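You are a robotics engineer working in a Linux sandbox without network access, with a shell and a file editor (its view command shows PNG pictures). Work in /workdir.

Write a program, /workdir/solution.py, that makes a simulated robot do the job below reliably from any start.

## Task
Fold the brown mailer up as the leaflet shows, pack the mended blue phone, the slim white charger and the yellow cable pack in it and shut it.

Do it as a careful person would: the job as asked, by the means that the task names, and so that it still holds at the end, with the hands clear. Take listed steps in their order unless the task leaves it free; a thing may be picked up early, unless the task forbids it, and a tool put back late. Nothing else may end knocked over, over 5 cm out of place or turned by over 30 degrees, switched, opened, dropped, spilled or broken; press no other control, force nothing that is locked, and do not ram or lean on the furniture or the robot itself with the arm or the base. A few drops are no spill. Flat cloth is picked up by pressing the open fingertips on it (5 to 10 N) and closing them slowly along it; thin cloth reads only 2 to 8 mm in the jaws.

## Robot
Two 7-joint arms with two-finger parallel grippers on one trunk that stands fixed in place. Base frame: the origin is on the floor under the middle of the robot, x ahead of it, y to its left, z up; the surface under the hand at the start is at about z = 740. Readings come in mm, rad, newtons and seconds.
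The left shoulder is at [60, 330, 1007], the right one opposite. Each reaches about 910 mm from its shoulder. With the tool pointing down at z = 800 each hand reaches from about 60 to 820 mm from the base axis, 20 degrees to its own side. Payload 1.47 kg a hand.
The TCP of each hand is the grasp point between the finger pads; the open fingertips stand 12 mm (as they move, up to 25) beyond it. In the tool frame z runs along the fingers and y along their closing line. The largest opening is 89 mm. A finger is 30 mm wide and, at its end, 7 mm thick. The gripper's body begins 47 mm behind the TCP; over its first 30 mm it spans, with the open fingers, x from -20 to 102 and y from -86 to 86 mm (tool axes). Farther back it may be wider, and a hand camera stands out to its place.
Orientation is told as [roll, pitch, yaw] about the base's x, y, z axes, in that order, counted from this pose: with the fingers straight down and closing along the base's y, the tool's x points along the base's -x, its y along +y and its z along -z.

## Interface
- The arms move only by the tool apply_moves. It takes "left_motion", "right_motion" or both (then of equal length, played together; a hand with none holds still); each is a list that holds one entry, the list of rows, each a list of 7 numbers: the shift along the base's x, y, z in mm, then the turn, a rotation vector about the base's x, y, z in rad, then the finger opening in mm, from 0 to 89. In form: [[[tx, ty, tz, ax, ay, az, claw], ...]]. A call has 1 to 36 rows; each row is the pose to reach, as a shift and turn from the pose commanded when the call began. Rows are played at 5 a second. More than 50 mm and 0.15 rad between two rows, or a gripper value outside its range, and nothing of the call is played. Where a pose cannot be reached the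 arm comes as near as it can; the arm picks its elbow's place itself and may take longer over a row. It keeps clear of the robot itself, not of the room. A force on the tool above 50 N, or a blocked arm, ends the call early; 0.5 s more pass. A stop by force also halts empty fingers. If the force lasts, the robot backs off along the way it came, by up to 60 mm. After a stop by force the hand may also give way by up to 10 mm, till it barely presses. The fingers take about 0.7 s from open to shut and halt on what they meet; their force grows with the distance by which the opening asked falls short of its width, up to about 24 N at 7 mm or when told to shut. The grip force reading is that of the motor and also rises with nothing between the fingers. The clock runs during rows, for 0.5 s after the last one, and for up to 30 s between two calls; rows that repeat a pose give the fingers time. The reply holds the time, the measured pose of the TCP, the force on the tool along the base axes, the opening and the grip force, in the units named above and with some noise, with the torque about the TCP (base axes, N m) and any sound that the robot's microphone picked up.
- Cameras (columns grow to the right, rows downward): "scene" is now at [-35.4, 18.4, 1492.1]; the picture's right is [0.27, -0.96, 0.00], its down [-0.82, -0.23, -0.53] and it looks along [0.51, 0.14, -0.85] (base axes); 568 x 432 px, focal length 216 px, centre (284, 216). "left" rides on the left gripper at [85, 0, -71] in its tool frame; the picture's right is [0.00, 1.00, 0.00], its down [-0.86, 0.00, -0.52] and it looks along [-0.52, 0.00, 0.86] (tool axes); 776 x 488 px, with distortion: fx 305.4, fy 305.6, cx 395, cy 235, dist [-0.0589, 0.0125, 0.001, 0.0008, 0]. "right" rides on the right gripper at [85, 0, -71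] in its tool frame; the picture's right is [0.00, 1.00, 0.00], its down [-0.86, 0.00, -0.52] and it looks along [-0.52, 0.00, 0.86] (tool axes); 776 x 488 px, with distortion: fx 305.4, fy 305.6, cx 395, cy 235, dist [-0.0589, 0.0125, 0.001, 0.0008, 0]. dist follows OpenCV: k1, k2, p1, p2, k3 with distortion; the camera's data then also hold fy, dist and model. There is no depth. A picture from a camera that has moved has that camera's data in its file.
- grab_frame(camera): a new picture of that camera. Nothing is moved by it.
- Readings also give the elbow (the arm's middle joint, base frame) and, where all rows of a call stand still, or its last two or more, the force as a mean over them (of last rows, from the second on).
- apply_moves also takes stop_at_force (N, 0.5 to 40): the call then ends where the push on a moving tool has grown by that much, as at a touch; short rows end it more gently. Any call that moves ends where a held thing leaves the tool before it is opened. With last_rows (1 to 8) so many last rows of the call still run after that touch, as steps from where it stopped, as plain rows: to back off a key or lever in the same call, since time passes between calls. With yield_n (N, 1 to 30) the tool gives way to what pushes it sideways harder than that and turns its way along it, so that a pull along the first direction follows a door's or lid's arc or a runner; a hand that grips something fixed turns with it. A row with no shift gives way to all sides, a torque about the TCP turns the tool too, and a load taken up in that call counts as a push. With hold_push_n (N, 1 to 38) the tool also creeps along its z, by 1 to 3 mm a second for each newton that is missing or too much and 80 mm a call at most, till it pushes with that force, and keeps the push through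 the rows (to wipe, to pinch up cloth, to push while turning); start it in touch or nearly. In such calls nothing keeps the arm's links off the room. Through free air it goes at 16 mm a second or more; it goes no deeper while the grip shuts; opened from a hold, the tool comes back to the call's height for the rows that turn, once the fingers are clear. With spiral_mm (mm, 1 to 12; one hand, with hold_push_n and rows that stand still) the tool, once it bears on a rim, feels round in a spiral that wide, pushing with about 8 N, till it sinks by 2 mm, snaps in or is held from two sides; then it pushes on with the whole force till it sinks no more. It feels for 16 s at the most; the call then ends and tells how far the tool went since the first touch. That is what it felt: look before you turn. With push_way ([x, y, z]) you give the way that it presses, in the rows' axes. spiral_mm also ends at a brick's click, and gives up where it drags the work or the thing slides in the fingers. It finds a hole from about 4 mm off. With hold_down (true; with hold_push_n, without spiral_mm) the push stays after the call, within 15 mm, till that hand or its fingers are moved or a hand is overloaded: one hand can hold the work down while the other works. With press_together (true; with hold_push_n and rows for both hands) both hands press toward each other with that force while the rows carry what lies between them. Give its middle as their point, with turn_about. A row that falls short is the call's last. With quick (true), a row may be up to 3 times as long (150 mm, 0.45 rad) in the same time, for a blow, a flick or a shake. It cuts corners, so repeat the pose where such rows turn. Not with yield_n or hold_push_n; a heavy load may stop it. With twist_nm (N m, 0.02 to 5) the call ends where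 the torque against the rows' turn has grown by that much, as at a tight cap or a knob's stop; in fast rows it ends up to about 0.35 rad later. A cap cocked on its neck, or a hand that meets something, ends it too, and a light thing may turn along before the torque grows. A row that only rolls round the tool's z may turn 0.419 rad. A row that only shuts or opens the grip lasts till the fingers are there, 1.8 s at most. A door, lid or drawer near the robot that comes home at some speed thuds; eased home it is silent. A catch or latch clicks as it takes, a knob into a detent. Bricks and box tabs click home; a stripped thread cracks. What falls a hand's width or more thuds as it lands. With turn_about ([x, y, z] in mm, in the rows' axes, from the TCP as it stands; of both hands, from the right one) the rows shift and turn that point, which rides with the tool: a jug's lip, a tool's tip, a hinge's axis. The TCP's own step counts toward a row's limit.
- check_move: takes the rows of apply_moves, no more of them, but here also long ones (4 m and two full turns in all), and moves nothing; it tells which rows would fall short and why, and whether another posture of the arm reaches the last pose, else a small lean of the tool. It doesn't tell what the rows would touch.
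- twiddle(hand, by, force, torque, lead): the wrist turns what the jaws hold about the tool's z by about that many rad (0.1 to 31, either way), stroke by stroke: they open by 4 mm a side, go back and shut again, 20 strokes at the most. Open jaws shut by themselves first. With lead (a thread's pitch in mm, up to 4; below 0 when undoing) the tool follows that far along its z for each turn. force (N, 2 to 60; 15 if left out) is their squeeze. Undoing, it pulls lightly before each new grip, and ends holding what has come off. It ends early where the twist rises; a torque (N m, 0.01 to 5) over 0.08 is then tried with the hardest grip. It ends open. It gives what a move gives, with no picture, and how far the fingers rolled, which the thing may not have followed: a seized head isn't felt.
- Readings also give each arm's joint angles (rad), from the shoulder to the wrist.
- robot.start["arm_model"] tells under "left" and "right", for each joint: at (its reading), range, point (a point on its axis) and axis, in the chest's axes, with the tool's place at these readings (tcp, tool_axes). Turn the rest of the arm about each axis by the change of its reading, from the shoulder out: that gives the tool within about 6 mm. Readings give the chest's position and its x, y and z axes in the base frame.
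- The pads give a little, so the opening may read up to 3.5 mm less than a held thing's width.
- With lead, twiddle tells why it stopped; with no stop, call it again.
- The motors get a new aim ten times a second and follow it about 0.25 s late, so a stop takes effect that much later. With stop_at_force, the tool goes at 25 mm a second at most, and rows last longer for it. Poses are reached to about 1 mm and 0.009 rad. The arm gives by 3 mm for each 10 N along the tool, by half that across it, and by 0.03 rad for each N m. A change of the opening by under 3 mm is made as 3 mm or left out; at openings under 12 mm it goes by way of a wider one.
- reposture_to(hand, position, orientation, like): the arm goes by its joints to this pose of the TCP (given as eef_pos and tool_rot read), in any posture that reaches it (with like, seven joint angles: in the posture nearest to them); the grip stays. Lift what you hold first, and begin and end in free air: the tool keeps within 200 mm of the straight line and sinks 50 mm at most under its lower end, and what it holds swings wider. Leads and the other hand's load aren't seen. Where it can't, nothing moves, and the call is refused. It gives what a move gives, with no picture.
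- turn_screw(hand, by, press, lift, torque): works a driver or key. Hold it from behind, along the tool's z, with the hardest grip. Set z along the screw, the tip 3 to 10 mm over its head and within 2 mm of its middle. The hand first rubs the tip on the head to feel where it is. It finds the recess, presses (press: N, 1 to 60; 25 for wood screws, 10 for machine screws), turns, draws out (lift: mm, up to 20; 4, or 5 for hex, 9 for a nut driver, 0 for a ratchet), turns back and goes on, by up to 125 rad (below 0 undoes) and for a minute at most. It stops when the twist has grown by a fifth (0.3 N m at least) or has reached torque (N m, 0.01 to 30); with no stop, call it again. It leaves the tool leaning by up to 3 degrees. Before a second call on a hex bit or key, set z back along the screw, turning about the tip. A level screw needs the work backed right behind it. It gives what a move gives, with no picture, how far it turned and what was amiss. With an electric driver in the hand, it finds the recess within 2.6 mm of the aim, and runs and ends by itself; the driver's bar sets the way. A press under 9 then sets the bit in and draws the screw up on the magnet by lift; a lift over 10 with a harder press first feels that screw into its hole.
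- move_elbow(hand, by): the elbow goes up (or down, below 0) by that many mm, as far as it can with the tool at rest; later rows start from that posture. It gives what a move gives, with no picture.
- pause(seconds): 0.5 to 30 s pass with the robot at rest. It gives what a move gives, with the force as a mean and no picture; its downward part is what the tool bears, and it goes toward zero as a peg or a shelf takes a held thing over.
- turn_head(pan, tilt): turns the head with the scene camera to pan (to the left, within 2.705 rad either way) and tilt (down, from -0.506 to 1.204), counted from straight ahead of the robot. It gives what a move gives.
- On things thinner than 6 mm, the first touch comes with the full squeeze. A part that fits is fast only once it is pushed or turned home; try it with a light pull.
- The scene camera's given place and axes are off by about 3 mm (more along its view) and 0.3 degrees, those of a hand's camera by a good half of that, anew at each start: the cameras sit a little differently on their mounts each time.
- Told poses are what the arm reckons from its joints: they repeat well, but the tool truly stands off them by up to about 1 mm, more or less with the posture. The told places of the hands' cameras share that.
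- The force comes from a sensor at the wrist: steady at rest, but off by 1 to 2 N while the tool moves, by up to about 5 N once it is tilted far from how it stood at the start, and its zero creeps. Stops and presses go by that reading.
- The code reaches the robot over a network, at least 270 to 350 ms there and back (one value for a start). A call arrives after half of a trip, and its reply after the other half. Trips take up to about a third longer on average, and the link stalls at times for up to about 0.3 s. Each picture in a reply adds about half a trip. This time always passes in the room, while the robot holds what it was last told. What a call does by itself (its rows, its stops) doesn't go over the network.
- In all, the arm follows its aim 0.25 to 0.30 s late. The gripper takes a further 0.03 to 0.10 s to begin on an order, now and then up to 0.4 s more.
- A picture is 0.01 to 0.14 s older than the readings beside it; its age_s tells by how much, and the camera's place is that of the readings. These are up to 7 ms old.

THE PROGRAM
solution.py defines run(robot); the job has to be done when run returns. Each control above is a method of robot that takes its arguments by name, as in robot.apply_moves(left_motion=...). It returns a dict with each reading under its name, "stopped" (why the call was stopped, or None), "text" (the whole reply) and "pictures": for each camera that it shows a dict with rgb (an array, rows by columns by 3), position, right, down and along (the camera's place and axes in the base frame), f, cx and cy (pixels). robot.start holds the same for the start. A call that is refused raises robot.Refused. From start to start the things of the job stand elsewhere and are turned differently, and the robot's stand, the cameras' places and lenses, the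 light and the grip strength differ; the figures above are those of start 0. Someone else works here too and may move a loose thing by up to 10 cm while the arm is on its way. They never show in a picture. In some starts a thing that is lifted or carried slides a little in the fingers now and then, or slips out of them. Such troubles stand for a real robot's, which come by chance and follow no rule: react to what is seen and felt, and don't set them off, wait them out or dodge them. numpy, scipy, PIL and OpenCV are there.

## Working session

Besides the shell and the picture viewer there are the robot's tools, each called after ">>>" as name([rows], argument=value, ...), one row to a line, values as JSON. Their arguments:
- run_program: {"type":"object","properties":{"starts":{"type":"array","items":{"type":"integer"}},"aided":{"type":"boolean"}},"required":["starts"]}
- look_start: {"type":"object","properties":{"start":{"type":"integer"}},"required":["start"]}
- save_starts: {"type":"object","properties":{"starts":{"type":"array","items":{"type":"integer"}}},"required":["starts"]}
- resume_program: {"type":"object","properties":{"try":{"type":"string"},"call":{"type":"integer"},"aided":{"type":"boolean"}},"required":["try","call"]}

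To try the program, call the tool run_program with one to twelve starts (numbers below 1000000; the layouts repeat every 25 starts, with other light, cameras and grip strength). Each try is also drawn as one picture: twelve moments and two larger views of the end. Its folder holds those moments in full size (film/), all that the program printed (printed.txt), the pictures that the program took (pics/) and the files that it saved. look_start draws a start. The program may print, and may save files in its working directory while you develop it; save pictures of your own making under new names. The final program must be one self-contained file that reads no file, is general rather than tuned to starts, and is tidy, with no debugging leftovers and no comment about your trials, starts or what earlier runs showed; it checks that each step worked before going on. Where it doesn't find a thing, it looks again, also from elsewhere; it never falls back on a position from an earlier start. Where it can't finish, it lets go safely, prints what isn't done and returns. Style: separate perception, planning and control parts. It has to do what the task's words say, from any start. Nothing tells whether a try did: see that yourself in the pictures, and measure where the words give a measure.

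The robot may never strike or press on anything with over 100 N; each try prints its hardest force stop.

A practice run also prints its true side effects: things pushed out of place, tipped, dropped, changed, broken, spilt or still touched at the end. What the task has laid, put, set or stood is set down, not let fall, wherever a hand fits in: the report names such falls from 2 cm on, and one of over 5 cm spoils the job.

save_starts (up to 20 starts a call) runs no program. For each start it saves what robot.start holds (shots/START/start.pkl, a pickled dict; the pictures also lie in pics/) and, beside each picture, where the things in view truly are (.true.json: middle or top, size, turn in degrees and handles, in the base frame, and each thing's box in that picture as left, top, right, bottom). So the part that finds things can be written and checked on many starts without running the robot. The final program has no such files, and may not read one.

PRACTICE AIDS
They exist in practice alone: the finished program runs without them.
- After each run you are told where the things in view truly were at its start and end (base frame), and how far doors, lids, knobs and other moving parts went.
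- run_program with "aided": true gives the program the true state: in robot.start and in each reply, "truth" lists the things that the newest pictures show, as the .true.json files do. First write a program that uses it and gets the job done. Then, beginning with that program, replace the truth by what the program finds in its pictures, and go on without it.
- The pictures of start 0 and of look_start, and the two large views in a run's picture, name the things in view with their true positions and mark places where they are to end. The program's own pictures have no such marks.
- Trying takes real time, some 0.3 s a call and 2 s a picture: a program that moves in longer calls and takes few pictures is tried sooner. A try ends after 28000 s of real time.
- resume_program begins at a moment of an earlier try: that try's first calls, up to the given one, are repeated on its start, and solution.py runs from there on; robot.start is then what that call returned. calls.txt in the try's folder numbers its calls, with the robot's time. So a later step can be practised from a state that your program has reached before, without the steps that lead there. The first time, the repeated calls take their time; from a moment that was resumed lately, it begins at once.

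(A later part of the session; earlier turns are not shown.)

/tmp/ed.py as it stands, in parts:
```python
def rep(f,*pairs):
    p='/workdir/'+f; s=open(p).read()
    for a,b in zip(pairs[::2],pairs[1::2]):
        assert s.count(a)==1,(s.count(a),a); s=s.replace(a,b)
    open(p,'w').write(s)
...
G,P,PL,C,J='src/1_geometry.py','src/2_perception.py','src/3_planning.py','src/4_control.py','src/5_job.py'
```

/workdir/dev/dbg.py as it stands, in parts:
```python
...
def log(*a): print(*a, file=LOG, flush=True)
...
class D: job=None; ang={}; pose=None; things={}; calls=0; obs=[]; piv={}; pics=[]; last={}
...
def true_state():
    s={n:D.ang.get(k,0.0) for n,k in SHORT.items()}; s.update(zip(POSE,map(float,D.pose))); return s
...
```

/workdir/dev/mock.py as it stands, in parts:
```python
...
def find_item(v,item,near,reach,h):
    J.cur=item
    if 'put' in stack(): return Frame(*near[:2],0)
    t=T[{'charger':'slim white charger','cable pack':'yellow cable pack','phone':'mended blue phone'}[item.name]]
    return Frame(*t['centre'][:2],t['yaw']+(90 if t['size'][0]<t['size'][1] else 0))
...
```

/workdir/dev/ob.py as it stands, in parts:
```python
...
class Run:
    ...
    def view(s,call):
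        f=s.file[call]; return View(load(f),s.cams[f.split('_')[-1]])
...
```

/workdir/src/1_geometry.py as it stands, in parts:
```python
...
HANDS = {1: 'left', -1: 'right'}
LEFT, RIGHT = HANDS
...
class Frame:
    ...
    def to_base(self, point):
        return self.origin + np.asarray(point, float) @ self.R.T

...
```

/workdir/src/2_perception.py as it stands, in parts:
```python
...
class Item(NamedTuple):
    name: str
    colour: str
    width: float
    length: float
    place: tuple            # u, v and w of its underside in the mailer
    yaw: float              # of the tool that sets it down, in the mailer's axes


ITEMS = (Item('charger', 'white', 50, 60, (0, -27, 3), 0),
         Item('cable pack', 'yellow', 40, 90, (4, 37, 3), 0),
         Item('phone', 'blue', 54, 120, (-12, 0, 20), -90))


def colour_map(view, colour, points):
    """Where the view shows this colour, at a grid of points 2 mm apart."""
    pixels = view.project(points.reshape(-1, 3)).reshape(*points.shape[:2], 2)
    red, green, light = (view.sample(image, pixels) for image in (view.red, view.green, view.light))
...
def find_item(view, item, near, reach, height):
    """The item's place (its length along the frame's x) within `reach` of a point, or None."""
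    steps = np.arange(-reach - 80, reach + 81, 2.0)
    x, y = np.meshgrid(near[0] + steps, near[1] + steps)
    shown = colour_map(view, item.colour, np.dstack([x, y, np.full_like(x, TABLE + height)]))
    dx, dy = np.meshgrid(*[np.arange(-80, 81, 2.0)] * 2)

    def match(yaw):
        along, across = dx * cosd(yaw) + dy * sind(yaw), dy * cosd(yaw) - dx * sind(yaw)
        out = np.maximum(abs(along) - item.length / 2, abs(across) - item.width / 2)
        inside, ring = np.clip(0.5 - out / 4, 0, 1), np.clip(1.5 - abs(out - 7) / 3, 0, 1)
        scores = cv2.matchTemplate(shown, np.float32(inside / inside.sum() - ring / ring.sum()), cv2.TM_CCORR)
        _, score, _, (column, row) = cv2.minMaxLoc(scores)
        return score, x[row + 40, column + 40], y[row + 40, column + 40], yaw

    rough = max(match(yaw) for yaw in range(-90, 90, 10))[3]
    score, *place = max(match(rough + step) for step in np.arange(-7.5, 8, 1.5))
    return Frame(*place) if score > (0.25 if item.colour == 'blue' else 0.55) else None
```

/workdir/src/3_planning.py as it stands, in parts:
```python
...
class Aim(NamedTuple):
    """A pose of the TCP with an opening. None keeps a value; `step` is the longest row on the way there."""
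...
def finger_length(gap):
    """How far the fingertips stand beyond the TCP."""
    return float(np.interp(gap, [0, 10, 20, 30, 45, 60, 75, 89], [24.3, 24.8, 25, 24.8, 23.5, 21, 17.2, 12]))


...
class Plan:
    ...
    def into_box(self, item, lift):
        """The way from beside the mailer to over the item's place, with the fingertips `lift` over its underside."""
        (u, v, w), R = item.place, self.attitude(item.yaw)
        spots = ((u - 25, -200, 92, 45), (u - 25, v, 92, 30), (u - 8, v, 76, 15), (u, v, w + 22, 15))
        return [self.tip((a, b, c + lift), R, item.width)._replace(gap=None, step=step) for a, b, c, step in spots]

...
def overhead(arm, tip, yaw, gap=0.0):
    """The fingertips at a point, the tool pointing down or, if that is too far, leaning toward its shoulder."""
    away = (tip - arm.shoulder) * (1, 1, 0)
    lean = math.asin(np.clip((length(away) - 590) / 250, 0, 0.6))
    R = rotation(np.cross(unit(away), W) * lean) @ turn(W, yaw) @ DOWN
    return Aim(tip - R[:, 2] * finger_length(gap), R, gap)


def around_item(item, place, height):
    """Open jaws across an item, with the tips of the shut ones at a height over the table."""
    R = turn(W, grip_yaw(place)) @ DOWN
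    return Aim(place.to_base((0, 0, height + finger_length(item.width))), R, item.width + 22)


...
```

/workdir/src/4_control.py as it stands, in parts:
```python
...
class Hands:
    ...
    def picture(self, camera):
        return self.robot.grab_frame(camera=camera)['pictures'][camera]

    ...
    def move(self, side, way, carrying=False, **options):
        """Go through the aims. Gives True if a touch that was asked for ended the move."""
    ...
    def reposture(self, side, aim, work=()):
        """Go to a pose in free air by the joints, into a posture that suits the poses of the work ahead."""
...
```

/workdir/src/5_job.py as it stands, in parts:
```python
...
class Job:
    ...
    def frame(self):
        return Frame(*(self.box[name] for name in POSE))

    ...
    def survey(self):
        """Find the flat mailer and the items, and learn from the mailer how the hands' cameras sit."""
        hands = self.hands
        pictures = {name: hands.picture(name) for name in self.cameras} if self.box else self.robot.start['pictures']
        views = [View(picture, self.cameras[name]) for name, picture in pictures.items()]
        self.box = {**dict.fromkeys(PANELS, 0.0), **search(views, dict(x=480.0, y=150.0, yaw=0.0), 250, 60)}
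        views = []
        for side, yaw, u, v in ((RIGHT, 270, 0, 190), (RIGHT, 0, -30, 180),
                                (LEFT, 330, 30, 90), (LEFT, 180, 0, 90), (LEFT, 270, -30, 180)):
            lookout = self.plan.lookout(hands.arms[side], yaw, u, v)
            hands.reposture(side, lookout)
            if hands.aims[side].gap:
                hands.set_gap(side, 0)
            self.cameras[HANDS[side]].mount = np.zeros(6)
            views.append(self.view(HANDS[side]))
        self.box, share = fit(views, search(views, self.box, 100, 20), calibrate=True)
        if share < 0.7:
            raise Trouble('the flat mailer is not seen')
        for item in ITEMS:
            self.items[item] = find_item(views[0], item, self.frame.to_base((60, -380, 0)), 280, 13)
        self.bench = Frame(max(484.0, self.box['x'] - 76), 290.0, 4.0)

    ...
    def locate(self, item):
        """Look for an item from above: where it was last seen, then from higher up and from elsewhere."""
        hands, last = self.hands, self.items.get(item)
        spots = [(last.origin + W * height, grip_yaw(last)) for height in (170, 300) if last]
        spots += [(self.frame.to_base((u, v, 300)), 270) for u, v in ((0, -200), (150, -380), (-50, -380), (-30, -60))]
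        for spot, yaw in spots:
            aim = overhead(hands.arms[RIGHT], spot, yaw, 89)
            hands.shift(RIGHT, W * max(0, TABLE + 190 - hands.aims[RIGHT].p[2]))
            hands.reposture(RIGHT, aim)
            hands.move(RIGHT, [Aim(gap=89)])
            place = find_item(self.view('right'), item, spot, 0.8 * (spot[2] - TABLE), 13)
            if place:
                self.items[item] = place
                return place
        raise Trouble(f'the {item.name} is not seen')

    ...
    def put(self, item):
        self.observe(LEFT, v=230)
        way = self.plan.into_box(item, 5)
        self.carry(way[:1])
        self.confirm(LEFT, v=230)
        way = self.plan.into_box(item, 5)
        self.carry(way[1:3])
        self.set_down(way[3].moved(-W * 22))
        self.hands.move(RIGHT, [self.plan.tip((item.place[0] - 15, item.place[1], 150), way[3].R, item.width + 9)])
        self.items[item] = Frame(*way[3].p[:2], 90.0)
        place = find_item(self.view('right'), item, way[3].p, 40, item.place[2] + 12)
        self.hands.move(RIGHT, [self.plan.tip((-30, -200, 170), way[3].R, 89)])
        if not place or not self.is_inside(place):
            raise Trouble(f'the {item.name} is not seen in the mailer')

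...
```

```bash
cd /workdir; cat dev/ed.py; cat > /tmp/e.py <<'EOF'
from ed import *
rep(P,'''    colour: str
    width: float
    length: float
    place: tuple            # u, v and w of its underside in the mailer
    yaw: float              # of the tool that sets it down, in the mailer's axes


ITEMS = (Item('charger', 'white', 50, 60, (0, -27, 3), 0),
         Item('cable pack', 'yellow', 40, 90, (4, 37, 3), 0),
         Item('phone', 'blue', 54, 120, (-12, 0, 20), -90))
''','''    colour: str
    border: float           # how far in from its edge it has that colour
    width: float
    length: float
    off_middle: float       # how far toward the hand's camera it is gripped
    place: tuple            # u and v of the grip in the mailer, and w of the item's underside
    yaw: float              # of the tool that sets it down, in the mailer's axes


ITEMS = (Item('charger', 'white', 30, 50, 60, 0, (-14, -27, 3), 0),
         Item('cable pack', 'yellow', 30, 40, 90, 10, (-14, 37, 3), 0),
         Item('phone', 'blue', 4, 54, 120, 0, (-12, 0, 20), -90))
ITEM_TOP = 14.0     # over an item's underside
TRAY = 6.0          # what the items lie on, over the table
''')
rep(P,'''        inside, ring = np.clip(0.5 - out / 4, 0, 1), np.clip(1.5 - abs(out - 7) / 3, 0, 1)
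''','''        inside = np.clip(0.5 - out / 4, 0, 1) * np.clip(0.5 + (out + item.border) / 4, 0, 1)
        ring = np.clip(1.5 - abs(out - 7) / 3, 0, 1) + np.clip((-out - item.border - 2) / 20, 0, 0.3)
''',"TABLE + height)]))","TABLE + height + ITEM_TOP)]))","(0.25 if item.colour == 'blue' else 0.55)","0.45")
rep(J,"280, 13)","280, TRAY)","TABLE), 13)","TABLE), TRAY)","20, 13)","20, TRAY)","item.place[2] + 12)","item.place[2])")
rep(PL,"((u - 25, -200, 92, 45), (u - 25, v, 92, 30), (u - 8, v, 76, 15), (u, v, w + 22, 15))","((-34, -200, 92, 45), (-34, v, 92, 30), (u - 2, v, 76, 15), (u, v, w + 22, 15))",
"    return Aim(place.to_base((0, 0, height + finger_length(item.width))), R, item.width + 22)","    p = place.to_base((0, 0, height + finger_length(item.width))) + R[:, 0] * item.off_middle\n    return Aim(p, R, item.width + 22)")
EOF
./py /tmp/e.py
cat > dev/x_cal.py <<'EOF'
def _steps(self):
    yield 'find the mailer', self.survey
    yield 'views', lambda: views(self)
def views(self):
    h=self.hands; rec=dict(true=true_state(),survey=list(D.pics),views=[],items=[],things=dict(D.things))
    for side,yaw,u,v,w in ((LEFT,90,60,60,260),(LEFT,180,60,60,130),(LEFT,270,60,100,130),(LEFT,270,-30,180,260),(RIGHT,0,0,100,130),(RIGHT,270,60,60,130),(RIGHT,180,60,100,260),(RIGHT,90,-30,180,260)):
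        tip=self.frame.to_base((u,side*v,w)); tip[0]=max(tip[0],330)
        try:
            h.reposture(side,overhead(h.arms[side],tip,self.frame.yaw+yaw)); h.picture(HANDS[side]); rec['views'].append(((side,yaw,u,v,w),D.pics[-1]))
        except Trouble as e: log('TROUBLE',e)
    for item in ITEMS:
        place=self.locate(item); rec['items'].append((item.name,'close',D.pics[-1]))
        h.move(RIGHT,[around_item(item,place,130),around_item(item,place,50)])
        find_item(self.view('right'),item,place.origin,20,TRAY); rec['items'].append((item.name,'hover',D.pics[-1]))
    rec['things'].update(D.things); rec['grey']={n:c.grey for n,c in self.cameras.items()}
    pickle.dump(rec,open('cal.pkl','wb'))
Job.steps=_steps
EOF
./mk "$(cat dev/x_cal.py)"
```

```text
def rep(f,*pairs):
    p='/workdir/'+f; s=open(p).read()
    for a,b in zip(pairs[::2],pairs[1::2]):
        assert s.count(a)==1,(s.count(a),a); s=s.replace(a,b)
    open(p,'w').write(s)
def cut(f,a,b,new):
    p='/workdir/'+f; s=open(p).read(); assert s.count(a)==1,(s.count(a),a); i=s.index(a); j=s.index(b,i+1) if b else len(s); open(p,'w').write(s[:i]+new+s[j:])
G,P,PL,C,J='src/1_geometry.py','src/2_perception.py','src/3_planning.py','src/4_control.py','src/5_job.py'
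```

>>> run_program(starts=[1,2,3,4,5,6,8,9,10,11,12,13], aided=true)

```text
start 1: the program ran to its end; ended at 80 s after 46 calls; force stops 0; side effects: none; picture: runs/064_start1/film.png
truly, at the start (base frame, mm): brown mailer middle [411.0, 195.0, 741.0], turned -125.0 degrees; mended blue phone middle [483.0, -187.0, 754.0], turned 172.0 degrees; brown mailer inside top [414.0, 193.0, 743.0], turned -125.0 degrees; slim white charger middle [389.0, -175.0, 754.0], turned 172.0 degrees; yellow cable pack middle [304.0, -163.0, 754.0], turned 82.0 degrees; brown mailer front wall middle [334.0, 249.0, 741.0], turned to 0.0 degrees (shut 90.0, open 0.0); brown mailer back wall middle [488.0, 141.0, 741.0], turned to -0.0 degrees (shut 90.0, open 0.0); brown mailer left outer wall middle [489.0, 306.0, 741.0], turned to 0.0 degrees (shut 90.0, open 0.0); brown mailer left front ear middle [408.0, 353.0, 741.0], turned to -0.0 degrees (shut 90.0, open 0.0); brown mailer right outer wall middle [333.0, 84.0, 741.0], turned to 0.0 degrees (shut 90.0, open 0.0); brown mailer left back ear middle [560.0, 246.0, 741.0], turned to 0.0 degrees (shut 90.0, open 0.0); small job board middle [384.0, -174.0, 759.0], turned 82.0 degrees; brown mailer left wall top middle [510.0, 336.0, 741.0], turned to 0.0 degrees (shut 90.0, open 0.0); brown mailer right front ear middle [262.0, 144.0, 741.0], turned to -0.0 degrees (shut 90.0, open 0.0); brown mailer right back ear middle [413.0, 38.0, 741.0], turned to 0.0 degrees (shut 90.0, open 0.0); brown mailer right wall top middle [312.0, 55.0, 741.0], turned to 0.0 degrees (shut 90.0, open 0.0)
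truly, at the end (base frame, mm): brown mailer middle [411.0, 195.0, 741.0], turned -125.0 degrees; mended blue phone middle [483.0, -187.0, 754.0], turned 172.0 degrees; brown mailer inside top [414.0, 193.0, 743.0], turned -125.0 degrees; slim white charger middle [420.0, -208.0, 754.0], turned 172.0 degrees; yellow cable pack middle [304.0, -163.0, 754.0], turned 82.0 degrees; small job board middle [384.0, -174.0, 759.0], turned 82.0 degrees; brown mailer right lid wing middle [497.0, -8.0, 741.0], turned to 0.0 degrees (shut 90.0, open 0.0); brown mailer right back ear middle [413.0, 38.0, 741.0], turned to 0.0 degrees (shut 90.0, open 0.0); brown mailer tuck flap middle [636.0, 37.0, 741.0], turned to -0.0 degrees (shut 90.0, open 0.0); brown mailer left wall top middle [510.0, 336.0, 741.0], turned to 0.0 degrees (shut 90.0, open 0.0); brown mailer left inner wall middle [530.0, 365.0, 741.0], turned to 0.0 degrees (shut 90.0, open 0.0); brown mailer left outer wall middle [489.0, 306.0, 741.0], turned to 0.0 degrees (shut 90.0, open 0.0); brown mailer left front ear middle [408.0, 353.0, 741.0], turned to -0.0 degrees (shut 90.0, open 0.0); brown mailer right inner wall middle [292.0, 26.0, 741.0], turned to 0.0 degrees (shut 90.0, open 0.0); brown mailer lid middle [563.0, 88.0, 741.0], turned to -0.0 degrees (shut 90.0, open 0.0); brown mailer right wall top middle [312.0, 55.0, 741.0], turned to 0.0 degrees (shut 90.0, open 0.0)
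truly, parts that move: brown mailer front wall turns from 90 (shut) to 0 (open) degrees: 0 at the start, 0 to 0 on the way, 0 at the end; brown mailer back wall turns from 90 (shut) to 0 (open) degrees: -0 at the start, -0 to -0 on the way, -0 at the end; brown mailer left outer wall turns from 90 (shut) to 0 (open) degrees: 0 at the start, 0 to 0 on the way, 0 at the end; brown mailer left front ear turns from 90 (shut) to 0 (open) degrees: -0 at the start, -0 to -0 on the way, -0 at the end; brown mailer right outer wall turns from 90 (shut) to 0 (open) degrees: 0 at the start, 0 to 0 on the way, 0 at the end; brown mailer left back ear turns from 90 (shut) to 0 (open) degrees: 0 at the start, 0 to 0 on the way, 0 at the end; brown mailer left wall top turns from 90 (shut) to 0 (open) degrees: 0 at the start, 0 to 0 on the way, 0 at the end; brown mailer right front ear turns from 90 (shut) to 0 (open) degrees: -0 at the start, -0 to -0 on the way, -0 at the end
The mailer is packed and shut.

start 2: the program ran to its end; ended at 78 s after 46 calls; force stops 0; side effects: none; picture: runs/064_start2/film.png
truly, at the start (base frame, mm): brown mailer middle [437.0, 198.0, 741.0], turned -86.0 degrees; mended blue phone middle [424.0, -132.0, 754.0], turned -5.0 degrees; brown mailer inside top [441.0, 198.0, 743.0], turned -86.0 degrees; slim white charger middle [519.0, -140.0, 754.0], turned -5.0 degrees; yellow cable pack middle [603.0, -147.0, 754.0], turned -95.0 degrees; brown mailer front wall middle [343.0, 192.0, 741.0], turned to 0.0 degrees (shut 90.0, open 0.0); brown mailer back wall middle [530.0, 205.0, 741.0], turned to -0.0 degrees (shut 90.0, open 0.0); brown mailer left outer wall middle [427.0, 334.0, 741.0], turned to 0.0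 degrees (shut 90.0, open 0.0); brown mailer right outer wall middle [446.0, 63.0, 741.0], turned to 0.0 degrees (shut 90.0, open 0.0); brown mailer left front ear middle [335.0, 319.0, 741.0], turned to -0.0 degrees (shut 90.0, open 0.0); brown mailer right front ear middle [353.0, 64.0, 741.0], turned to -0.0 degrees (shut 90.0, open 0.0); brown mailer left back ear middle [520.0, 332.0, 741.0], turned to 0.0 degrees (shut 90.0, open 0.0); brown mailer right back ear middle [538.0, 78.0, 741.0], turned to 0.0 degrees (shut 90.0, open 0.0); brown mailer left wall top middle [424.0, 370.0, 741.0], turned to 0.0 degrees (shut 90.0, open 0.0); brown mailer right wall top middle [449.0, 27.0, 741.0], turned to 0.0 degrees (shut 90.0, open 0.0); brown mailer lid middle [623.0, 211.0, 741.0], turned to -0.0 degrees (shut 90.0, open 0.0)
truly, at the end (base frame, mm): brown mailer middle [437.0, 198.0, 741.0], turned -86.0 degrees; mended blue phone middle [424.0, -132.0, 754.0], turned -5.0 degrees; brown mailer inside top [441.0, 198.0, 743.0], turned -86.0 degrees; slim white charger middle [519.0, -140.0, 754.0], turned -5.0 degrees; yellow cable pack middle [603.0, -147.0, 754.0], turned -95.0 degrees; small job board middle [524.0, -140.0, 759.0], turned -95.0 degrees; brown mailer right inner wall middle [451.0, -8.0, 741.0], turned to 0.0 degrees (shut 90.0, open 0.0); brown mailer right wall top middle [449.0, 27.0, 741.0], turned to 0.0 degrees (shut 90.0, open 0.0); brown mailer right outer wall middle [446.0, 63.0, 741.0], turned to 0.0 degrees (shut 90.0, open 0.0); brown mailer right front ear middle [353.0, 64.0, 741.0], turned to -0.0 degrees (shut 90.0, open 0.0); brown mailer right back ear middle [538.0, 78.0, 741.0], turned to 0.0 degrees (shut 90.0, open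 0.0); brown mailer left wall top middle [424.0, 370.0, 741.0], turned to 0.0 degrees (shut 90.0, open 0.0); brown mailer left inner wall middle [422.0, 405.0, 741.0], turned to 0.0 degrees (shut 90.0, open 0.0); brown mailer left outer wall middle [427.0, 334.0, 741.0], turned to 0.0 degrees (shut 90.0, open 0.0); brown mailer left front ear middle [335.0, 319.0, 741.0], turned to -0.0 degrees (shut 90.0, open 0.0); brown mailer left back ear middle [520.0, 332.0, 741.0], turned to 0.0 degrees (shut 90.0, open 0.0)
truly, parts that move: brown mailer front wall turns from 90 (shut) to 0 (open) degrees: 0 at the start, 0 to 0 on the way, 0 at the end; brown mailer back wall turns from 90 (shut) to 0 (open) degrees: -0 at the start, -0 to -0 on the way, -0 at the end; brown mailer left outer wall turns from 90 (shut) to 0 (open) degrees: 0 at the start, 0 to 0 on the way, 0 at the end; brown mailer right outer wall turns from 90 (shut) to 0 (open) degrees: 0 at the start, 0 to 0 on the way, 0 at the end; brown mailer left front ear turns from 90 (shut) to 0 (open) degrees: -0 at the start, -0 to -0 on the way, -0 at the end; brown mailer right front ear turns from 90 (shut) to 0 (open) degrees: -0 at the start, -0 to -0 on the way, -0 at the end; brown mailer left back ear turns from 90 (shut) to 0 (open) degrees: 0 at the start, 0 to 0 on the way, 0 at the end; brown mailer right back ear turns from 90 (shut) to 0 (open) degrees: 0 at the start, 0 to 0 on the way, 0 at the end
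The mailer is packed and shut.

start 3: the program ran to its end; ended at 81 s after 47 calls; force stops 0; side effects: none; picture: runs/064_start3/film.png
truly, at the start (base frame, mm): brown mailer middle [433.0, 170.0, 741.0], turned -75.0 degrees; mended blue phone middle [412.0, -147.0, 754.0], turned -5.0 degrees; brown mailer inside top [437.0, 171.0, 743.0], turned -75.0 degrees; slim white charger middle [506.0, -156.0, 754.0], turned -5.0 degrees; yellow cable pack middle [591.0, -163.0, 754.0], turned -95.0 degrees; small job board middle [511.0, -156.0, 759.0], turned -95.0 degrees; brown mailer right inner wall middle [486.0, -30.0, 741.0], turned to 0.0 degrees (shut 90.0, open 0.0); brown mailer right wall top middle [477.0, 4.0, 741.0], turned to 0.0 degrees (shut 90.0, open 0.0); brown mailer right front ear middle [376.0, 24.0, 741.0], turned to -0.0 degrees (shut 90.0, open 0.0); brown mailer front wall middle [342.0, 146.0, 741.0], turned to 0.0 degrees (shut 90.0, open 0.0); brown mailer back wall middle [524.0, 195.0, 741.0], turned to -0.0 degrees (shut 90.0, open 0.0); brown mailer right outer wall middle [468.0, 39.0, 741.0], turned to 0.0 degrees (shut 90.0, open 0.0); brown mailer right back ear middle [555.0, 71.0, 741.0], turned to 0.0 degrees (shut 90.0, open 0.0); brown mailer left outer wall middle [398.0, 302.0, 741.0], turned to 0.0 degrees (shut 90.0, open 0.0); brown mailer left front ear middle [311.0, 270.0, 741.0], turned to -0.0 degrees (shut 90.0, open 0.0); brown mailer left back ear middle [490.0, 317.0, 741.0], turned to 0.0 degrees (shut 90.0, open 0.0)
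truly, at the end (base frame, mm): brown mailer middle [433.0, 170.0, 741.0], turned -75.0 degrees; mended blue phone middle [412.0, -147.0, 754.0], turned -5.0 degrees; brown mailer inside top [437.0, 171.0, 743.0], turned -75.0 degrees; slim white charger middle [506.0, -156.0, 754.0], turned -5.0 degrees; yellow cable pack middle [591.0, -163.0, 754.0], turned -95.0 degrees; small job board middle [511.0, -156.0, 759.0], turned -95.0 degrees; brown mailer right inner wall middle [486.0, -30.0, 741.0], turned to 0.0 degrees (shut 90.0, open 0.0); brown mailer right wall top middle [477.0, 4.0, 741.0], turned to 0.0 degrees (shut 90.0, open 0.0); brown mailer right front ear middle [376.0, 24.0, 741.0], turned to -0.0 degrees (shut 90.0, open 0.0); brown mailer right outer wall middle [468.0, 39.0, 741.0], turned to 0.0 degrees (shut 90.0, open 0.0); brown mailer right back ear middle [555.0, 71.0, 741.0], turned to 0.0 degrees (shut 90.0, open 0.0); brown mailer left wall top middle [389.0, 337.0, 741.0], turned to 0.0 degrees (shut 90.0, open 0.0); brown mailer left inner wall middle [380.0, 371.0, 741.0], turned to 0.0 degrees (shut 90.0, open 0.0); brown mailer left outer wall middle [398.0, 302.0, 741.0], turned to 0.0 degrees (shut 90.0, open 0.0); brown mailer left front ear middle [311.0, 270.0, 741.0], turned to -0.0 degrees (shut 90.0, open 0.0); brown mailer front wall middle [342.0, 146.0, 741.0], turned to 0.0 degrees (shut 90.0, open 0.0)
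truly, parts that move: brown mailer right inner wall turns from 90 (shut) to 0 (open) degrees: 0 at the start, 0 to 0 on the way, 0 at the end; brown mailer right wall top turns from 90 (shut) to 0 (open) degrees: 0 at the start, 0 to 0 on the way, 0 at the end; brown mailer right front ear turns from 90 (shut) to 0 (open) degrees: -0 at the start, -0 to -0 on the way, -0 at the end; brown mailer front wall turns from 90 (shut) to 0 (open) degrees: 0 at the start, 0 to 0 on the way, 0 at the end; brown mailer back wall turns from 90 (shut) to 0 (open) degrees: -0 at the start, -0 to -0 on the way, -0 at the end; brown mailer right outer wall turns from 90 (shut) to 0 (open) degrees: 0 at the start, 0 to 0 on the way, 0 at the end; brown mailer right back ear turns from 90 (shut) to 0 (open) degrees: 0 at the start, 0 to 0 on the way, 0 at the end; brown mailer left outer wall turns from 90 (shut) to 0 (open) degrees: 0 at the start, 0 to 0 on the way, 0 at the end
The mailer is packed and shut.

start 4: the program ran to its end; ended at 74 s after 46 calls; force stops 0; side effects: none; picture: runs/064_start4/film.png
truly, at the start (base frame, mm): brown mailer middle [588.0, 164.0, 741.0], turned -65.0 degrees; mended blue phone middle [445.0, -210.0, 754.0], turned 0.0 degrees; brown mailer inside top [591.0, 166.0, 743.0], turned -65.0 degrees; slim white charger middle [540.0, -210.0, 754.0], turned 0.0 degrees; yellow cable pack middle [625.0, -210.0, 754.0], turned -90.0 degrees; brown mailer front wall middle [502.0, 125.0, 741.0], turned to 0.0 degrees (shut 90.0, open 0.0); brown mailer left front ear middle [451.0, 242.0, 741.0], turned to -0.0 degrees (shut 90.0, open 0.0); brown mailer right front ear middle [556.0, 10.0, 741.0], turned to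 -0.0 degrees (shut 90.0, open 0.0); brown mailer left outer wall middle [531.0, 288.0, 741.0], turned to 0.0 degrees (shut 90.0, open 0.0); brown mailer left wall top middle [516.0, 320.0, 741.0], turned to 0.0 degrees (shut 90.0, open 0.0); small job board middle [545.0, -210.0, 759.0], turned -90.0 degrees; brown mailer right outer wall middle [644.0, 40.0, 741.0], turned to 0.0 degrees (shut 90.0, open 0.0); brown mailer left inner wall middle [502.0, 353.0, 741.0], turned to 0.0 degrees (shut 90.0, open 0.0); brown mailer back wall middle [673.0, 203.0, 741.0], turned to -0.0 degrees (shut 90.0, open 0.0); brown mailer right wall top middle [659.0, 8.0, 741.0], turned to 0.0 degrees (shut 90.0, open 0.0); brown mailer left back ear middle [619.0, 319.0, 741.0], turned to 0.0 degrees (shut 90.0, open 0.0)
truly, at the end (base frame, mm): brown mailer middle [588.0, 164.0, 741.0], turned -65.0 degrees; mended blue phone middle [445.0, -210.0, 754.0], turned 0.0 degrees; brown mailer inside top [591.0, 166.0, 743.0], turned -65.0 degrees; slim white charger middle [540.0, -210.0, 754.0], turned 0.0 degrees; yellow cable pack middle [625.0, -210.0, 754.0], turned -90.0 degrees; small job board middle [545.0, -210.0, 759.0], turned -90.0 degrees; brown mailer right front ear middle [556.0, 10.0, 741.0], turned to -0.0 degrees (shut 90.0, open 0.0); brown mailer left wall top middle [516.0, 320.0, 741.0], turned to 0.0 degrees (shut 90.0, open 0.0); brown mailer left inner wall middle [502.0, 353.0, 741.0], turned to 0.0 degrees (shut 90.0, open 0.0); brown mailer left outer wall middle [531.0, 288.0, 741.0], turned to 0.0 degrees (shut 90.0, open 0.0); brown mailer left front ear middle [451.0, 242.0, 741.0], turned to -0.0 degrees (shut 90.0, open 0.0); brown mailer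 right inner wall middle [674.0, -24.0, 741.0], turned to 0.0 degrees (shut 90.0, open 0.0); brown mailer right wall top middle [659.0, 8.0, 741.0], turned to 0.0 degrees (shut 90.0, open 0.0); brown mailer left back ear middle [619.0, 319.0, 741.0], turned to 0.0 degrees (shut 90.0, open 0.0); brown mailer right outer wall middle [644.0, 40.0, 741.0], turned to 0.0 degrees (shut 90.0, open 0.0); brown mailer front wall middle [502.0, 125.0, 741.0], turned to 0.0 degrees (shut 90.0, open 0.0)
truly, parts that move: brown mailer front wall turns from 90 (shut) to 0 (open) degrees: 0 at the start, 0 to 0 on the way, 0 at the end; brown mailer left front ear turns from 90 (shut) to 0 (open) degrees: -0 at the start, -0 to -0 on the way, -0 at the end; brown mailer right front ear turns from 90 (shut) to 0 (open) degrees: -0 at the start, -0 to -0 on the way, -0 at the end; brown mailer left outer wall turns from 90 (shut) to 0 (open) degrees: 0 at the start, 0 to 0 on the way, 0 at the end; brown mailer left wall top turns from 90 (shut) to 0 (open) degrees: 0 at the start, 0 to 0 on the way, 0 at the end; brown mailer right outer wall turns from 90 (shut) to 0 (open) degrees: 0 at the start, 0 to 0 on the way, 0 at the end; brown mailer left inner wall turns from 90 (shut) to 0 (open) degrees: 0 at the start, 0 to 0 on the way, 0 at the end; brown mailer back wall turns from 90 (shut) to 0 (open) degrees: -0 at the start, -0 to -0 on the way, -0 at the end
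The mailer is packed and shut.

start 5: the program ran to its end; ended at 41 s after 27 calls; force stops 4, the hardest at 65 N; side effects: none; picture: runs/064_start5/film.png
truly, at the start (base frame, mm): brown mailer middle [466.0, 295.0, 741.0], turned -116.0 degrees; mended blue phone middle [395.0, -60.0, 754.0], turned 0.0 degrees; brown mailer inside top [470.0, 293.0, 743.0], turned -116.0 degrees; slim white charger middle [490.0, -60.0, 754.0], turned 0.0 degrees; yellow cable pack middle [575.0, -60.0, 754.0], turned -90.0 degrees; small job board middle [495.0, -60.0, 759.0], turned -90.0 degrees; brown mailer right inner wall middle [375.0, 109.0, 741.0], turned to 0.0 degrees (shut 90.0, open 0.0); brown mailer front wall middle [382.0, 337.0, 741.0], turned to 0.0 degrees (shut 90.0, open 0.0); brown mailer right back ear middle [493.0, 140.0, 741.0], turned to 0.0 degrees (shut 90.0, open 0.0); brown mailer right front ear middle [327.0, 222.0, 741.0], turned to -0.0 degrees (shut 90.0, open 0.0); brown mailer right lid wing middle [583.0, 108.0, 741.0], turned to 0.0 degrees (shut 90.0, open 0.0); brown mailer right wall top middle [391.0, 141.0, 741.0], turned to 0.0 degrees (shut 90.0, open 0.0); brown mailer right outer wall middle [406.0, 173.0, 741.0], turned to 0.0 degrees (shut 90.0, open 0.0); brown mailer back wall middle [551.0, 254.0, 741.0], turned to -0.0 degrees (shut 90.0, open 0.0); brown mailer left front ear middle [439.0, 451.0, 741.0], turned to -0.0 degrees (shut 90.0, open 0.0); brown mailer left outer wall middle [526.0, 417.0, 741.0], turned to 0.0 degrees (shut 90.0, open 0.0)
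truly, at the end (base frame, mm): brown mailer middle [466.0, 295.0, 741.0], turned -116.0 degrees; mended blue phone middle [395.0, -60.0, 754.0], turned 0.0 degrees; brown mailer inside top [470.0, 293.0, 743.0], turned -116.0 degrees; slim white charger middle [490.0, -60.0, 754.0], turned 0.0 degrees; yellow cable pack middle [575.0, -60.0, 754.0], turned -90.0 degrees; brown mailer right wall top middle [391.0, 141.0, 741.0], turned to 0.0 degrees (shut 90.0, open 0.0); brown mailer right inner wall middle [375.0, 109.0, 741.0], turned to 0.0 degrees (shut 90.0, open 0.0); brown mailer right outer wall middle [406.0, 173.0, 741.0], turned to 0.0 degrees (shut 90.0, open 0.0); brown mailer right front ear middle [327.0, 222.0, 741.0], turned to -0.0 degrees (shut 90.0, open 0.0); brown mailer right back ear middle [493.0, 140.0, 741.0], turned to 0.0 degrees (shut 90.0, open 0.0); brown mailer front wall middle [382.0, 337.0, 741.0], turned to 0.0 degrees (shut 90.0, open 0.0); brown mailer back wall middle [551.0, 254.0, 741.0], turned to -0.0 degrees (shut 90.0, open 0.0); brown mailer right lid wing middle [583.0, 108.0, 741.0], turned to 0.0 degrees (shut 90.0, open 0.0); small job board middle [495.0, -60.0, 759.0], turned -90.0 degrees; brown mailer lid middle [634.0, 213.0, 741.0], turned to -0.0 degrees (shut 90.0, open 0.0); brown mailer left outer wall middle [526.0, 417.0, 741.0], turned to 0.0 degrees (shut 90.0, open 0.0)
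truly, parts that move: brown mailer right inner wall turns from 90 (shut) to 0 (open) degrees: 0 at the start, 0 to 0 on the way, 0 at the end; brown mailer front wall turns from 90 (shut) to 0 (open) degrees: 0 at the start, 0 to 0 on the way, 0 at the end; brown mailer right back ear turns from 90 (shut) to 0 (open) degrees: 0 at the start, 0 to 0 on the way, 0 at the end; brown mailer right front ear turns from 90 (shut) to 0 (open) degrees: -0 at the start, -0 to -0 on the way, -0 at the end; brown mailer right lid wing turns from 90 (shut) to 0 (open) degrees: 0 at the start, 0 to 0 on the way, 0 at the end; brown mailer right wall top turns from 90 (shut) to 0 (open) degrees: 0 at the start, 0 to 0 on the way, 0 at the end; brown mailer right outer wall turns from 90 (shut) to 0 (open) degrees: 0 at the start, 0 to 0 on the way, 0 at the end; brown mailer back wall turns from 90 (shut) to 0 (open) degrees: -0 at the start, -0 to -0 on the way, -0 at the end
Could not find the mailer: the right hand did not get there: stopped in row 9 (left hand): the force on the tool passed its limit at 61 N (the readings are from after the stop) (hand on the other arm); the commanded pose is now the measured one
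Could not find the mailer: the right hand did not get there: stopped in row 10 (left hand): the force on the tool passed its limit at 65 N (the readings are from after the stop) (hand on the other arm); the commanded pose is now the measured one
Could not find the mailer: the right hand did not get there: stopped in row 12 (left hand): the force on the tool passed its limit at 64 N (the readings are from after the stop) (hand on the other arm); the commanded pose is now the measured one
Could not find the mailer: the right hand did not get there: stopped in row 12 (left hand): the force on the tool passed its limit at 54 N (the readings are from after the stop) (hand on the other arm); the commanded pose is now the measured one
Not done: find the mailer, views

start 6: the program ran to its end; ended at 84 s after 46 calls; force stops 0; side effects: none; picture: runs/064_start6/film.png
truly, at the start (base frame, mm): brown mailer middle [475.0, 199.0, 741.0], turned -99.0 degrees; mended blue phone middle [485.0, -162.0, 754.0], turned -15.0 degrees; brown mailer inside top [479.0, 198.0, 743.0], turned -99.0 degrees; slim white charger middle [576.0, -187.0, 754.0], turned -15.0 degrees; yellow cable pack middle [658.0, -210.0, 754.0], turned -105.0 degrees; brown mailer front wall middle [383.0, 213.0, 741.0], turned to 0.0 degrees (shut 90.0, open 0.0); brown mailer right front ear middle [364.0, 87.0, 741.0], turned to -0.0 degrees (shut 90.0, open 0.0); brown mailer right outer wall middle [454.0, 64.0, 741.0], turned to 0.0 degrees (shut 90.0, open 0.0); brown mailer back wall middle [568.0, 184.0, 741.0], turned to -0.0 degrees (shut 90.0, open 0.0); brown mailer right wall top middle [449.0, 29.0, 741.0], turned to 0.0 degrees (shut 90.0, open 0.0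); brown mailer right back ear middle [547.0, 59.0, 741.0], turned to 0.0 degrees (shut 90.0, open 0.0); brown mailer left front ear middle [403.0, 339.0, 741.0], turned to -0.0 degrees (shut 90.0, open 0.0); brown mailer left outer wall middle [496.0, 333.0, 741.0], turned to 0.0 degrees (shut 90.0, open 0.0); brown mailer right inner wall middle [443.0, -6.0, 741.0], turned to 0.0 degrees (shut 90.0, open 0.0); brown mailer left back ear middle [586.0, 310.0, 741.0], turned to 0.0 degrees (shut 90.0, open 0.0); brown mailer left wall top middle [502.0, 369.0, 741.0], turned to 0.0 degrees (shut 90.0, open 0.0)
truly, at the end (base frame, mm): brown mailer middle [475.0, 199.0, 741.0], turned -99.0 degrees; mended blue phone middle [485.0, -162.0, 754.0], turned -15.0 degrees; brown mailer inside top [479.0, 198.0, 743.0], turned -99.0 degrees; slim white charger middle [576.0, -187.0, 754.0], turned -15.0 degrees; yellow cable pack middle [658.0, -210.0, 754.0], turned -105.0 degrees; small job board middle [581.0, -189.0, 759.0], turned -105.0 degrees; brown mailer right inner wall middle [443.0, -6.0, 741.0], turned to 0.0 degrees (shut 90.0, open 0.0); brown mailer right wall top middle [449.0, 29.0, 741.0], turned to 0.0 degrees (shut 90.0, open 0.0); brown mailer right outer wall middle [454.0, 64.0, 741.0], turned to 0.0 degrees (shut 90.0, open 0.0); brown mailer right back ear middle [547.0, 59.0, 741.0], turned to 0.0 degrees (shut 90.0, open 0.0); brown mailer right lid wing middle [642.0, 55.0, 741.0], turned to 0.0 degrees (shut 90.0, open 0.0); brown mailer left wall top middle [502.0, 369.0, 741.0], turned to 0.0 degrees (shut 90.0, open 0.0); brown mailer right front ear middle [364.0, 87.0, 741.0], turned to -0.0 degrees (shut 90.0, open 0.0); brown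 mailer left inner wall middle [507.0, 403.0, 741.0], turned to 0.0 degrees (shut 90.0, open 0.0); brown mailer left outer wall middle [496.0, 333.0, 741.0], turned to 0.0 degrees (shut 90.0, open 0.0); brown mailer left front ear middle [403.0, 339.0, 741.0], turned to -0.0 degrees (shut 90.0, open 0.0)
truly, parts that move: brown mailer front wall turns from 90 (shut) to 0 (open) degrees: 0 at the start, 0 to 0 on the way, 0 at the end; brown mailer right front ear turns from 90 (shut) to 0 (open) degrees: -0 at the start, -0 to -0 on the way, -0 at the end; brown mailer right outer wall turns from 90 (shut) to 0 (open) degrees: 0 at the start, 0 to 0 on the way, 0 at the end; brown mailer back wall turns from 90 (shut) to 0 (open) degrees: -0 at the start, -0 to -0 on the way, -0 at the end; brown mailer right wall top turns from 90 (shut) to 0 (open) degrees: 0 at the start, 0 to 0 on the way, 0 at the end; brown mailer right back ear turns from 90 (shut) to 0 (open) degrees: 0 at the start, 0 to 0 on the way, 0 at the end; brown mailer left front ear turns from 90 (shut) to 0 (open) degrees: -0 at the start, -0 to -0 on the way, -0 at the end; brown mailer left outer wall turns from 90 (shut) to 0 (open) degrees: 0 at the start, 0 to 0 on the way, 0 at the end
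The mailer is packed and shut.

start 8: the program ran to its end; ended at 75 s after 46 calls; force stops 0; side effects: none; picture: runs/064_start8/film.png
truly, at the start (base frame, mm): brown mailer middle [364.0, 95.0, 741.0], turned -71.0 degrees; mended blue phone middle [663.0, -287.0, 754.0], turned -172.0 degrees; brown mailer inside top [367.0, 97.0, 743.0], turned -71.0 degrees; slim white charger middle [569.0, -301.0, 754.0], turned -172.0 degrees; yellow cable pack middle [485.0, -313.0, 754.0], turned 98.0 degrees; small job board middle [564.0, -301.0, 759.0], turned 98.0 degrees; brown mailer back wall middle [453.0, 127.0, 741.0], turned to -0.0 degrees (shut 90.0, open 0.0); brown mailer right back ear middle [494.0, 6.0, 741.0], turned to 0.0 degrees (shut 90.0, open 0.0); brown mailer lid middle [540.0, 158.0, 741.0], turned to -0.0 degrees (shut 90.0, open 0.0); brown mailer right lid wing middle [579.0, 48.0, 741.0], turned to 0.0 degrees (shut 90.0, open 0.0); brown mailer right outer wall middle [409.0, -33.0, 741.0], turned to 0.0 degrees (shut 90.0, open 0.0); brown mailer right wall top middle [421.0, -67.0, 741.0], turned to 0.0 degrees (shut 90.0, open 0.0); brown mailer tuck flap middle [623.0, 187.0, 741.0], turned to -0.0 degrees (shut 90.0, open 0.0); brown mailer right inner wall middle [433.0, -100.0, 741.0], turned to 0.0 degrees (shut 90.0, open 0.0); brown mailer left back ear middle [409.0, 247.0, 741.0], turned to 0.0 degrees (shut 90.0, open 0.0); brown mailer left lid wing middle [502.0, 267.0, 741.0], turned to 0.0 degrees (shut 90.0, open 0.0)
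truly, at the end (base frame, mm): brown mailer middle [364.0, 95.0, 741.0], turned -71.0 degrees; mended blue phone middle [663.0, -287.0, 754.0], turned -172.0 degrees; brown mailer inside top [367.0, 97.0, 743.0], turned -71.0 degrees; slim white charger middle [569.0, -301.0, 754.0], turned -172.0 degrees; yellow cable pack middle [485.0, -313.0, 754.0], turned 98.0 degrees; small job board middle [564.0, -301.0, 759.0], turned 98.0 degrees; brown mailer left wall top middle [306.0, 258.0, 741.0], turned to 0.0 degrees (shut 90.0, open 0.0); brown mailer left outer wall middle [318.0, 224.0, 741.0], turned to 0.0 degrees (shut 90.0, open 0.0); brown mailer left inner wall middle [295.0, 291.0, 741.0], turned to 0.0 degrees (shut 90.0, open 0.0); brown mailer left back ear middle [409.0, 247.0, 741.0], turned to 0.0 degrees (shut 90.0, open 0.0); brown mailer right inner wall middle [433.0, -100.0, 741.0], turned to 0.0 degrees (shut 90.0, open 0.0); brown mailer left front ear middle [234.0, 185.0, 741.0], turned to -0.0 degrees (shut 90.0, open 0.0); brown mailer left lid wing middle [502.0, 267.0, 741.0], turned to 0.0 degrees (shut 90.0, open 0.0); brown mailer back wall middle [453.0, 127.0, 741.0], turned to -0.0 degrees (shut 90.0, open 0.0); brown mailer right wall top middle [421.0, -67.0, 741.0], turned to 0.0 degrees (shut 90.0, open 0.0); brown mailer front wall middle [275.0, 64.0, 741.0], turned to 0.0 degrees (shut 90.0, open 0.0)
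truly, parts that move: brown mailer back wall turns from 90 (shut) to 0 (open) degrees: -0 at the start, -0 to -0 on the way, -0 at the end; brown mailer right back ear turns from 90 (shut) to 0 (open) degrees: 0 at the start, 0 to 0 on the way, 0 at the end; brown mailer lid turns from 90 (shut) to 0 (open) degrees: -0 at the start, -0 to -0 on the way, -0 at the end; brown mailer right lid wing turns from 90 (shut) to 0 (open) degrees: 0 at the start, 0 to 0 on the way, 0 at the end; brown mailer right outer wall turns from 90 (shut) to 0 (open) degrees: 0 at the start, 0 to 0 on the way, 0 at the end; brown mailer right wall top turns from 90 (shut) to 0 (open) degrees: 0 at the start, 0 to 0 on the way, 0 at the end; brown mailer tuck flap turns from 90 (shut) to 0 (open) degrees: -0 at the start, -0 to -0 on the way, -0 at the end; brown mailer right inner wall turns from 90 (shut) to 0 (open) degrees: 0 at the start, 0 to 0 on the way, 0 at the end
The mailer is packed and shut.

start 9: the program ran to its end; ended at 81 s after 46 calls; force stops 0; side effects: none; picture: runs/064_start9/film.png
truly, at the start (base frame, mm): brown mailer middle [477.0, 114.0, 741.0], turned -106.0 degrees; mended blue phone middle [345.0, -210.0, 754.0], turned 0.0 degrees; brown mailer inside top [480.0, 113.0, 743.0], turned -106.0 degrees; slim white charger middle [440.0, -210.0, 754.0], turned 0.0 degrees; yellow cable pack middle [525.0, -210.0, 754.0], turned -90.0 degrees; brown mailer left back ear middle [601.0, 211.0, 741.0], turned to 0.0 degrees (shut 90.0, open 0.0); brown mailer left wall top middle [524.0, 279.0, 741.0], turned to 0.0 degrees (shut 90.0, open 0.0); brown mailer left outer wall middle [514.0, 245.0, 741.0], turned to 0.0 degrees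 (shut 90.0, open 0.0); brown mailer left lid wing middle [689.0, 174.0, 741.0], turned to 0.0 degrees (shut 90.0, open 0.0); brown mailer left inner wall middle [534.0, 313.0, 741.0], turned to 0.0 degrees (shut 90.0, open 0.0); brown mailer back wall middle [567.0, 88.0, 741.0], turned to -0.0 degrees (shut 90.0, open 0.0); brown mailer lid middle [656.0, 63.0, 741.0], turned to -0.0 degrees (shut 90.0, open 0.0); brown mailer left front ear middle [423.0, 262.0, 741.0], turned to -0.0 degrees (shut 90.0, open 0.0); mailer leaflet middle [879.0, 186.0, 873.0], turned -84.0 degrees; small job board middle [445.0, -210.0, 759.0], turned -90.0 degrees; brown mailer tuck flap middle [741.0, 38.0, 741.0], turned to -0.0 degrees (shut 90.0, open 0.0)
truly, at the end (base frame, mm): brown mailer middle [477.0, 114.0, 741.0], turned -106.0 degrees; mended blue phone middle [345.0, -210.0, 754.0], turned 0.0 degrees; brown mailer inside top [480.0, 113.0, 743.0], turned -106.0 degrees; slim white charger middle [440.0, -210.0, 754.0], turned 0.0 degrees; yellow cable pack middle [525.0, -210.0, 754.0], turned -90.0 degrees; small job board middle [445.0, -210.0, 759.0], turned -90.0 degrees; brown mailer right inner wall middle [419.0, -85.0, 741.0], turned to 0.0 degrees (shut 90.0, open 0.0); brown mailer right wall top middle [429.0, -51.0, 741.0], turned to 0.0 degrees (shut 90.0, open 0.0); brown mailer right outer wall middle [439.0, -17.0, 741.0], turned to 0.0 degrees (shut 90.0, open 0.0); brown mailer right front ear middle [352.0, 17.0, 741.0], turned to -0.0 degrees (shut 90.0, open 0.0); brown mailer right back ear middle [530.0, -34.0, 741.0], turned to 0.0 degrees (shut 90.0, open 0.0); brown mailer left wall top middle [524.0, 279.0, 741.0], turned to 0.0 degrees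 (shut 90.0, open 0.0); brown mailer left inner wall middle [534.0, 313.0, 741.0], turned to 0.0 degrees (shut 90.0, open 0.0); brown mailer left outer wall middle [514.0, 245.0, 741.0], turned to 0.0 degrees (shut 90.0, open 0.0); brown mailer left front ear middle [423.0, 262.0, 741.0], turned to -0.0 degrees (shut 90.0, open 0.0); brown mailer left back ear middle [601.0, 211.0, 741.0], turned to 0.0 degrees (shut 90.0, open 0.0)
truly, parts that move: brown mailer left back ear turns from 90 (shut) to 0 (open) degrees: 0 at the start, 0 to 0 on the way, 0 at the end; brown mailer left wall top turns from 90 (shut) to 0 (open) degrees: 0 at the start, 0 to 0 on the way, 0 at the end; brown mailer left outer wall turns from 90 (shut) to 0 (open) degrees: 0 at the start, 0 to 0 on the way, 0 at the end; brown mailer left lid wing turns from 90 (shut) to 0 (open) degrees: 0 at the start, 0 to 0 on the way, 0 at the end; brown mailer left inner wall turns from 90 (shut) to 0 (open) degrees: 0 at the start, 0 to 0 on the way, 0 at the end; brown mailer back wall turns from 90 (shut) to 0 (open) degrees: -0 at the start, -0 to -0 on the way, -0 at the end; brown mailer lid turns from 90 (shut) to 0 (open) degrees: -0 at the start, -0 to -0 on the way, -0 at the end; brown mailer left front ear turns from 90 (shut) to 0 (open) degrees: -0 at the start, -0 to -0 on the way, -0 at the end
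The mailer is packed and shut.

start 10: the program ran to its end; ended at 77 s after 46 calls; force stops 0; side effects: none; picture: runs/064_start10/film.png
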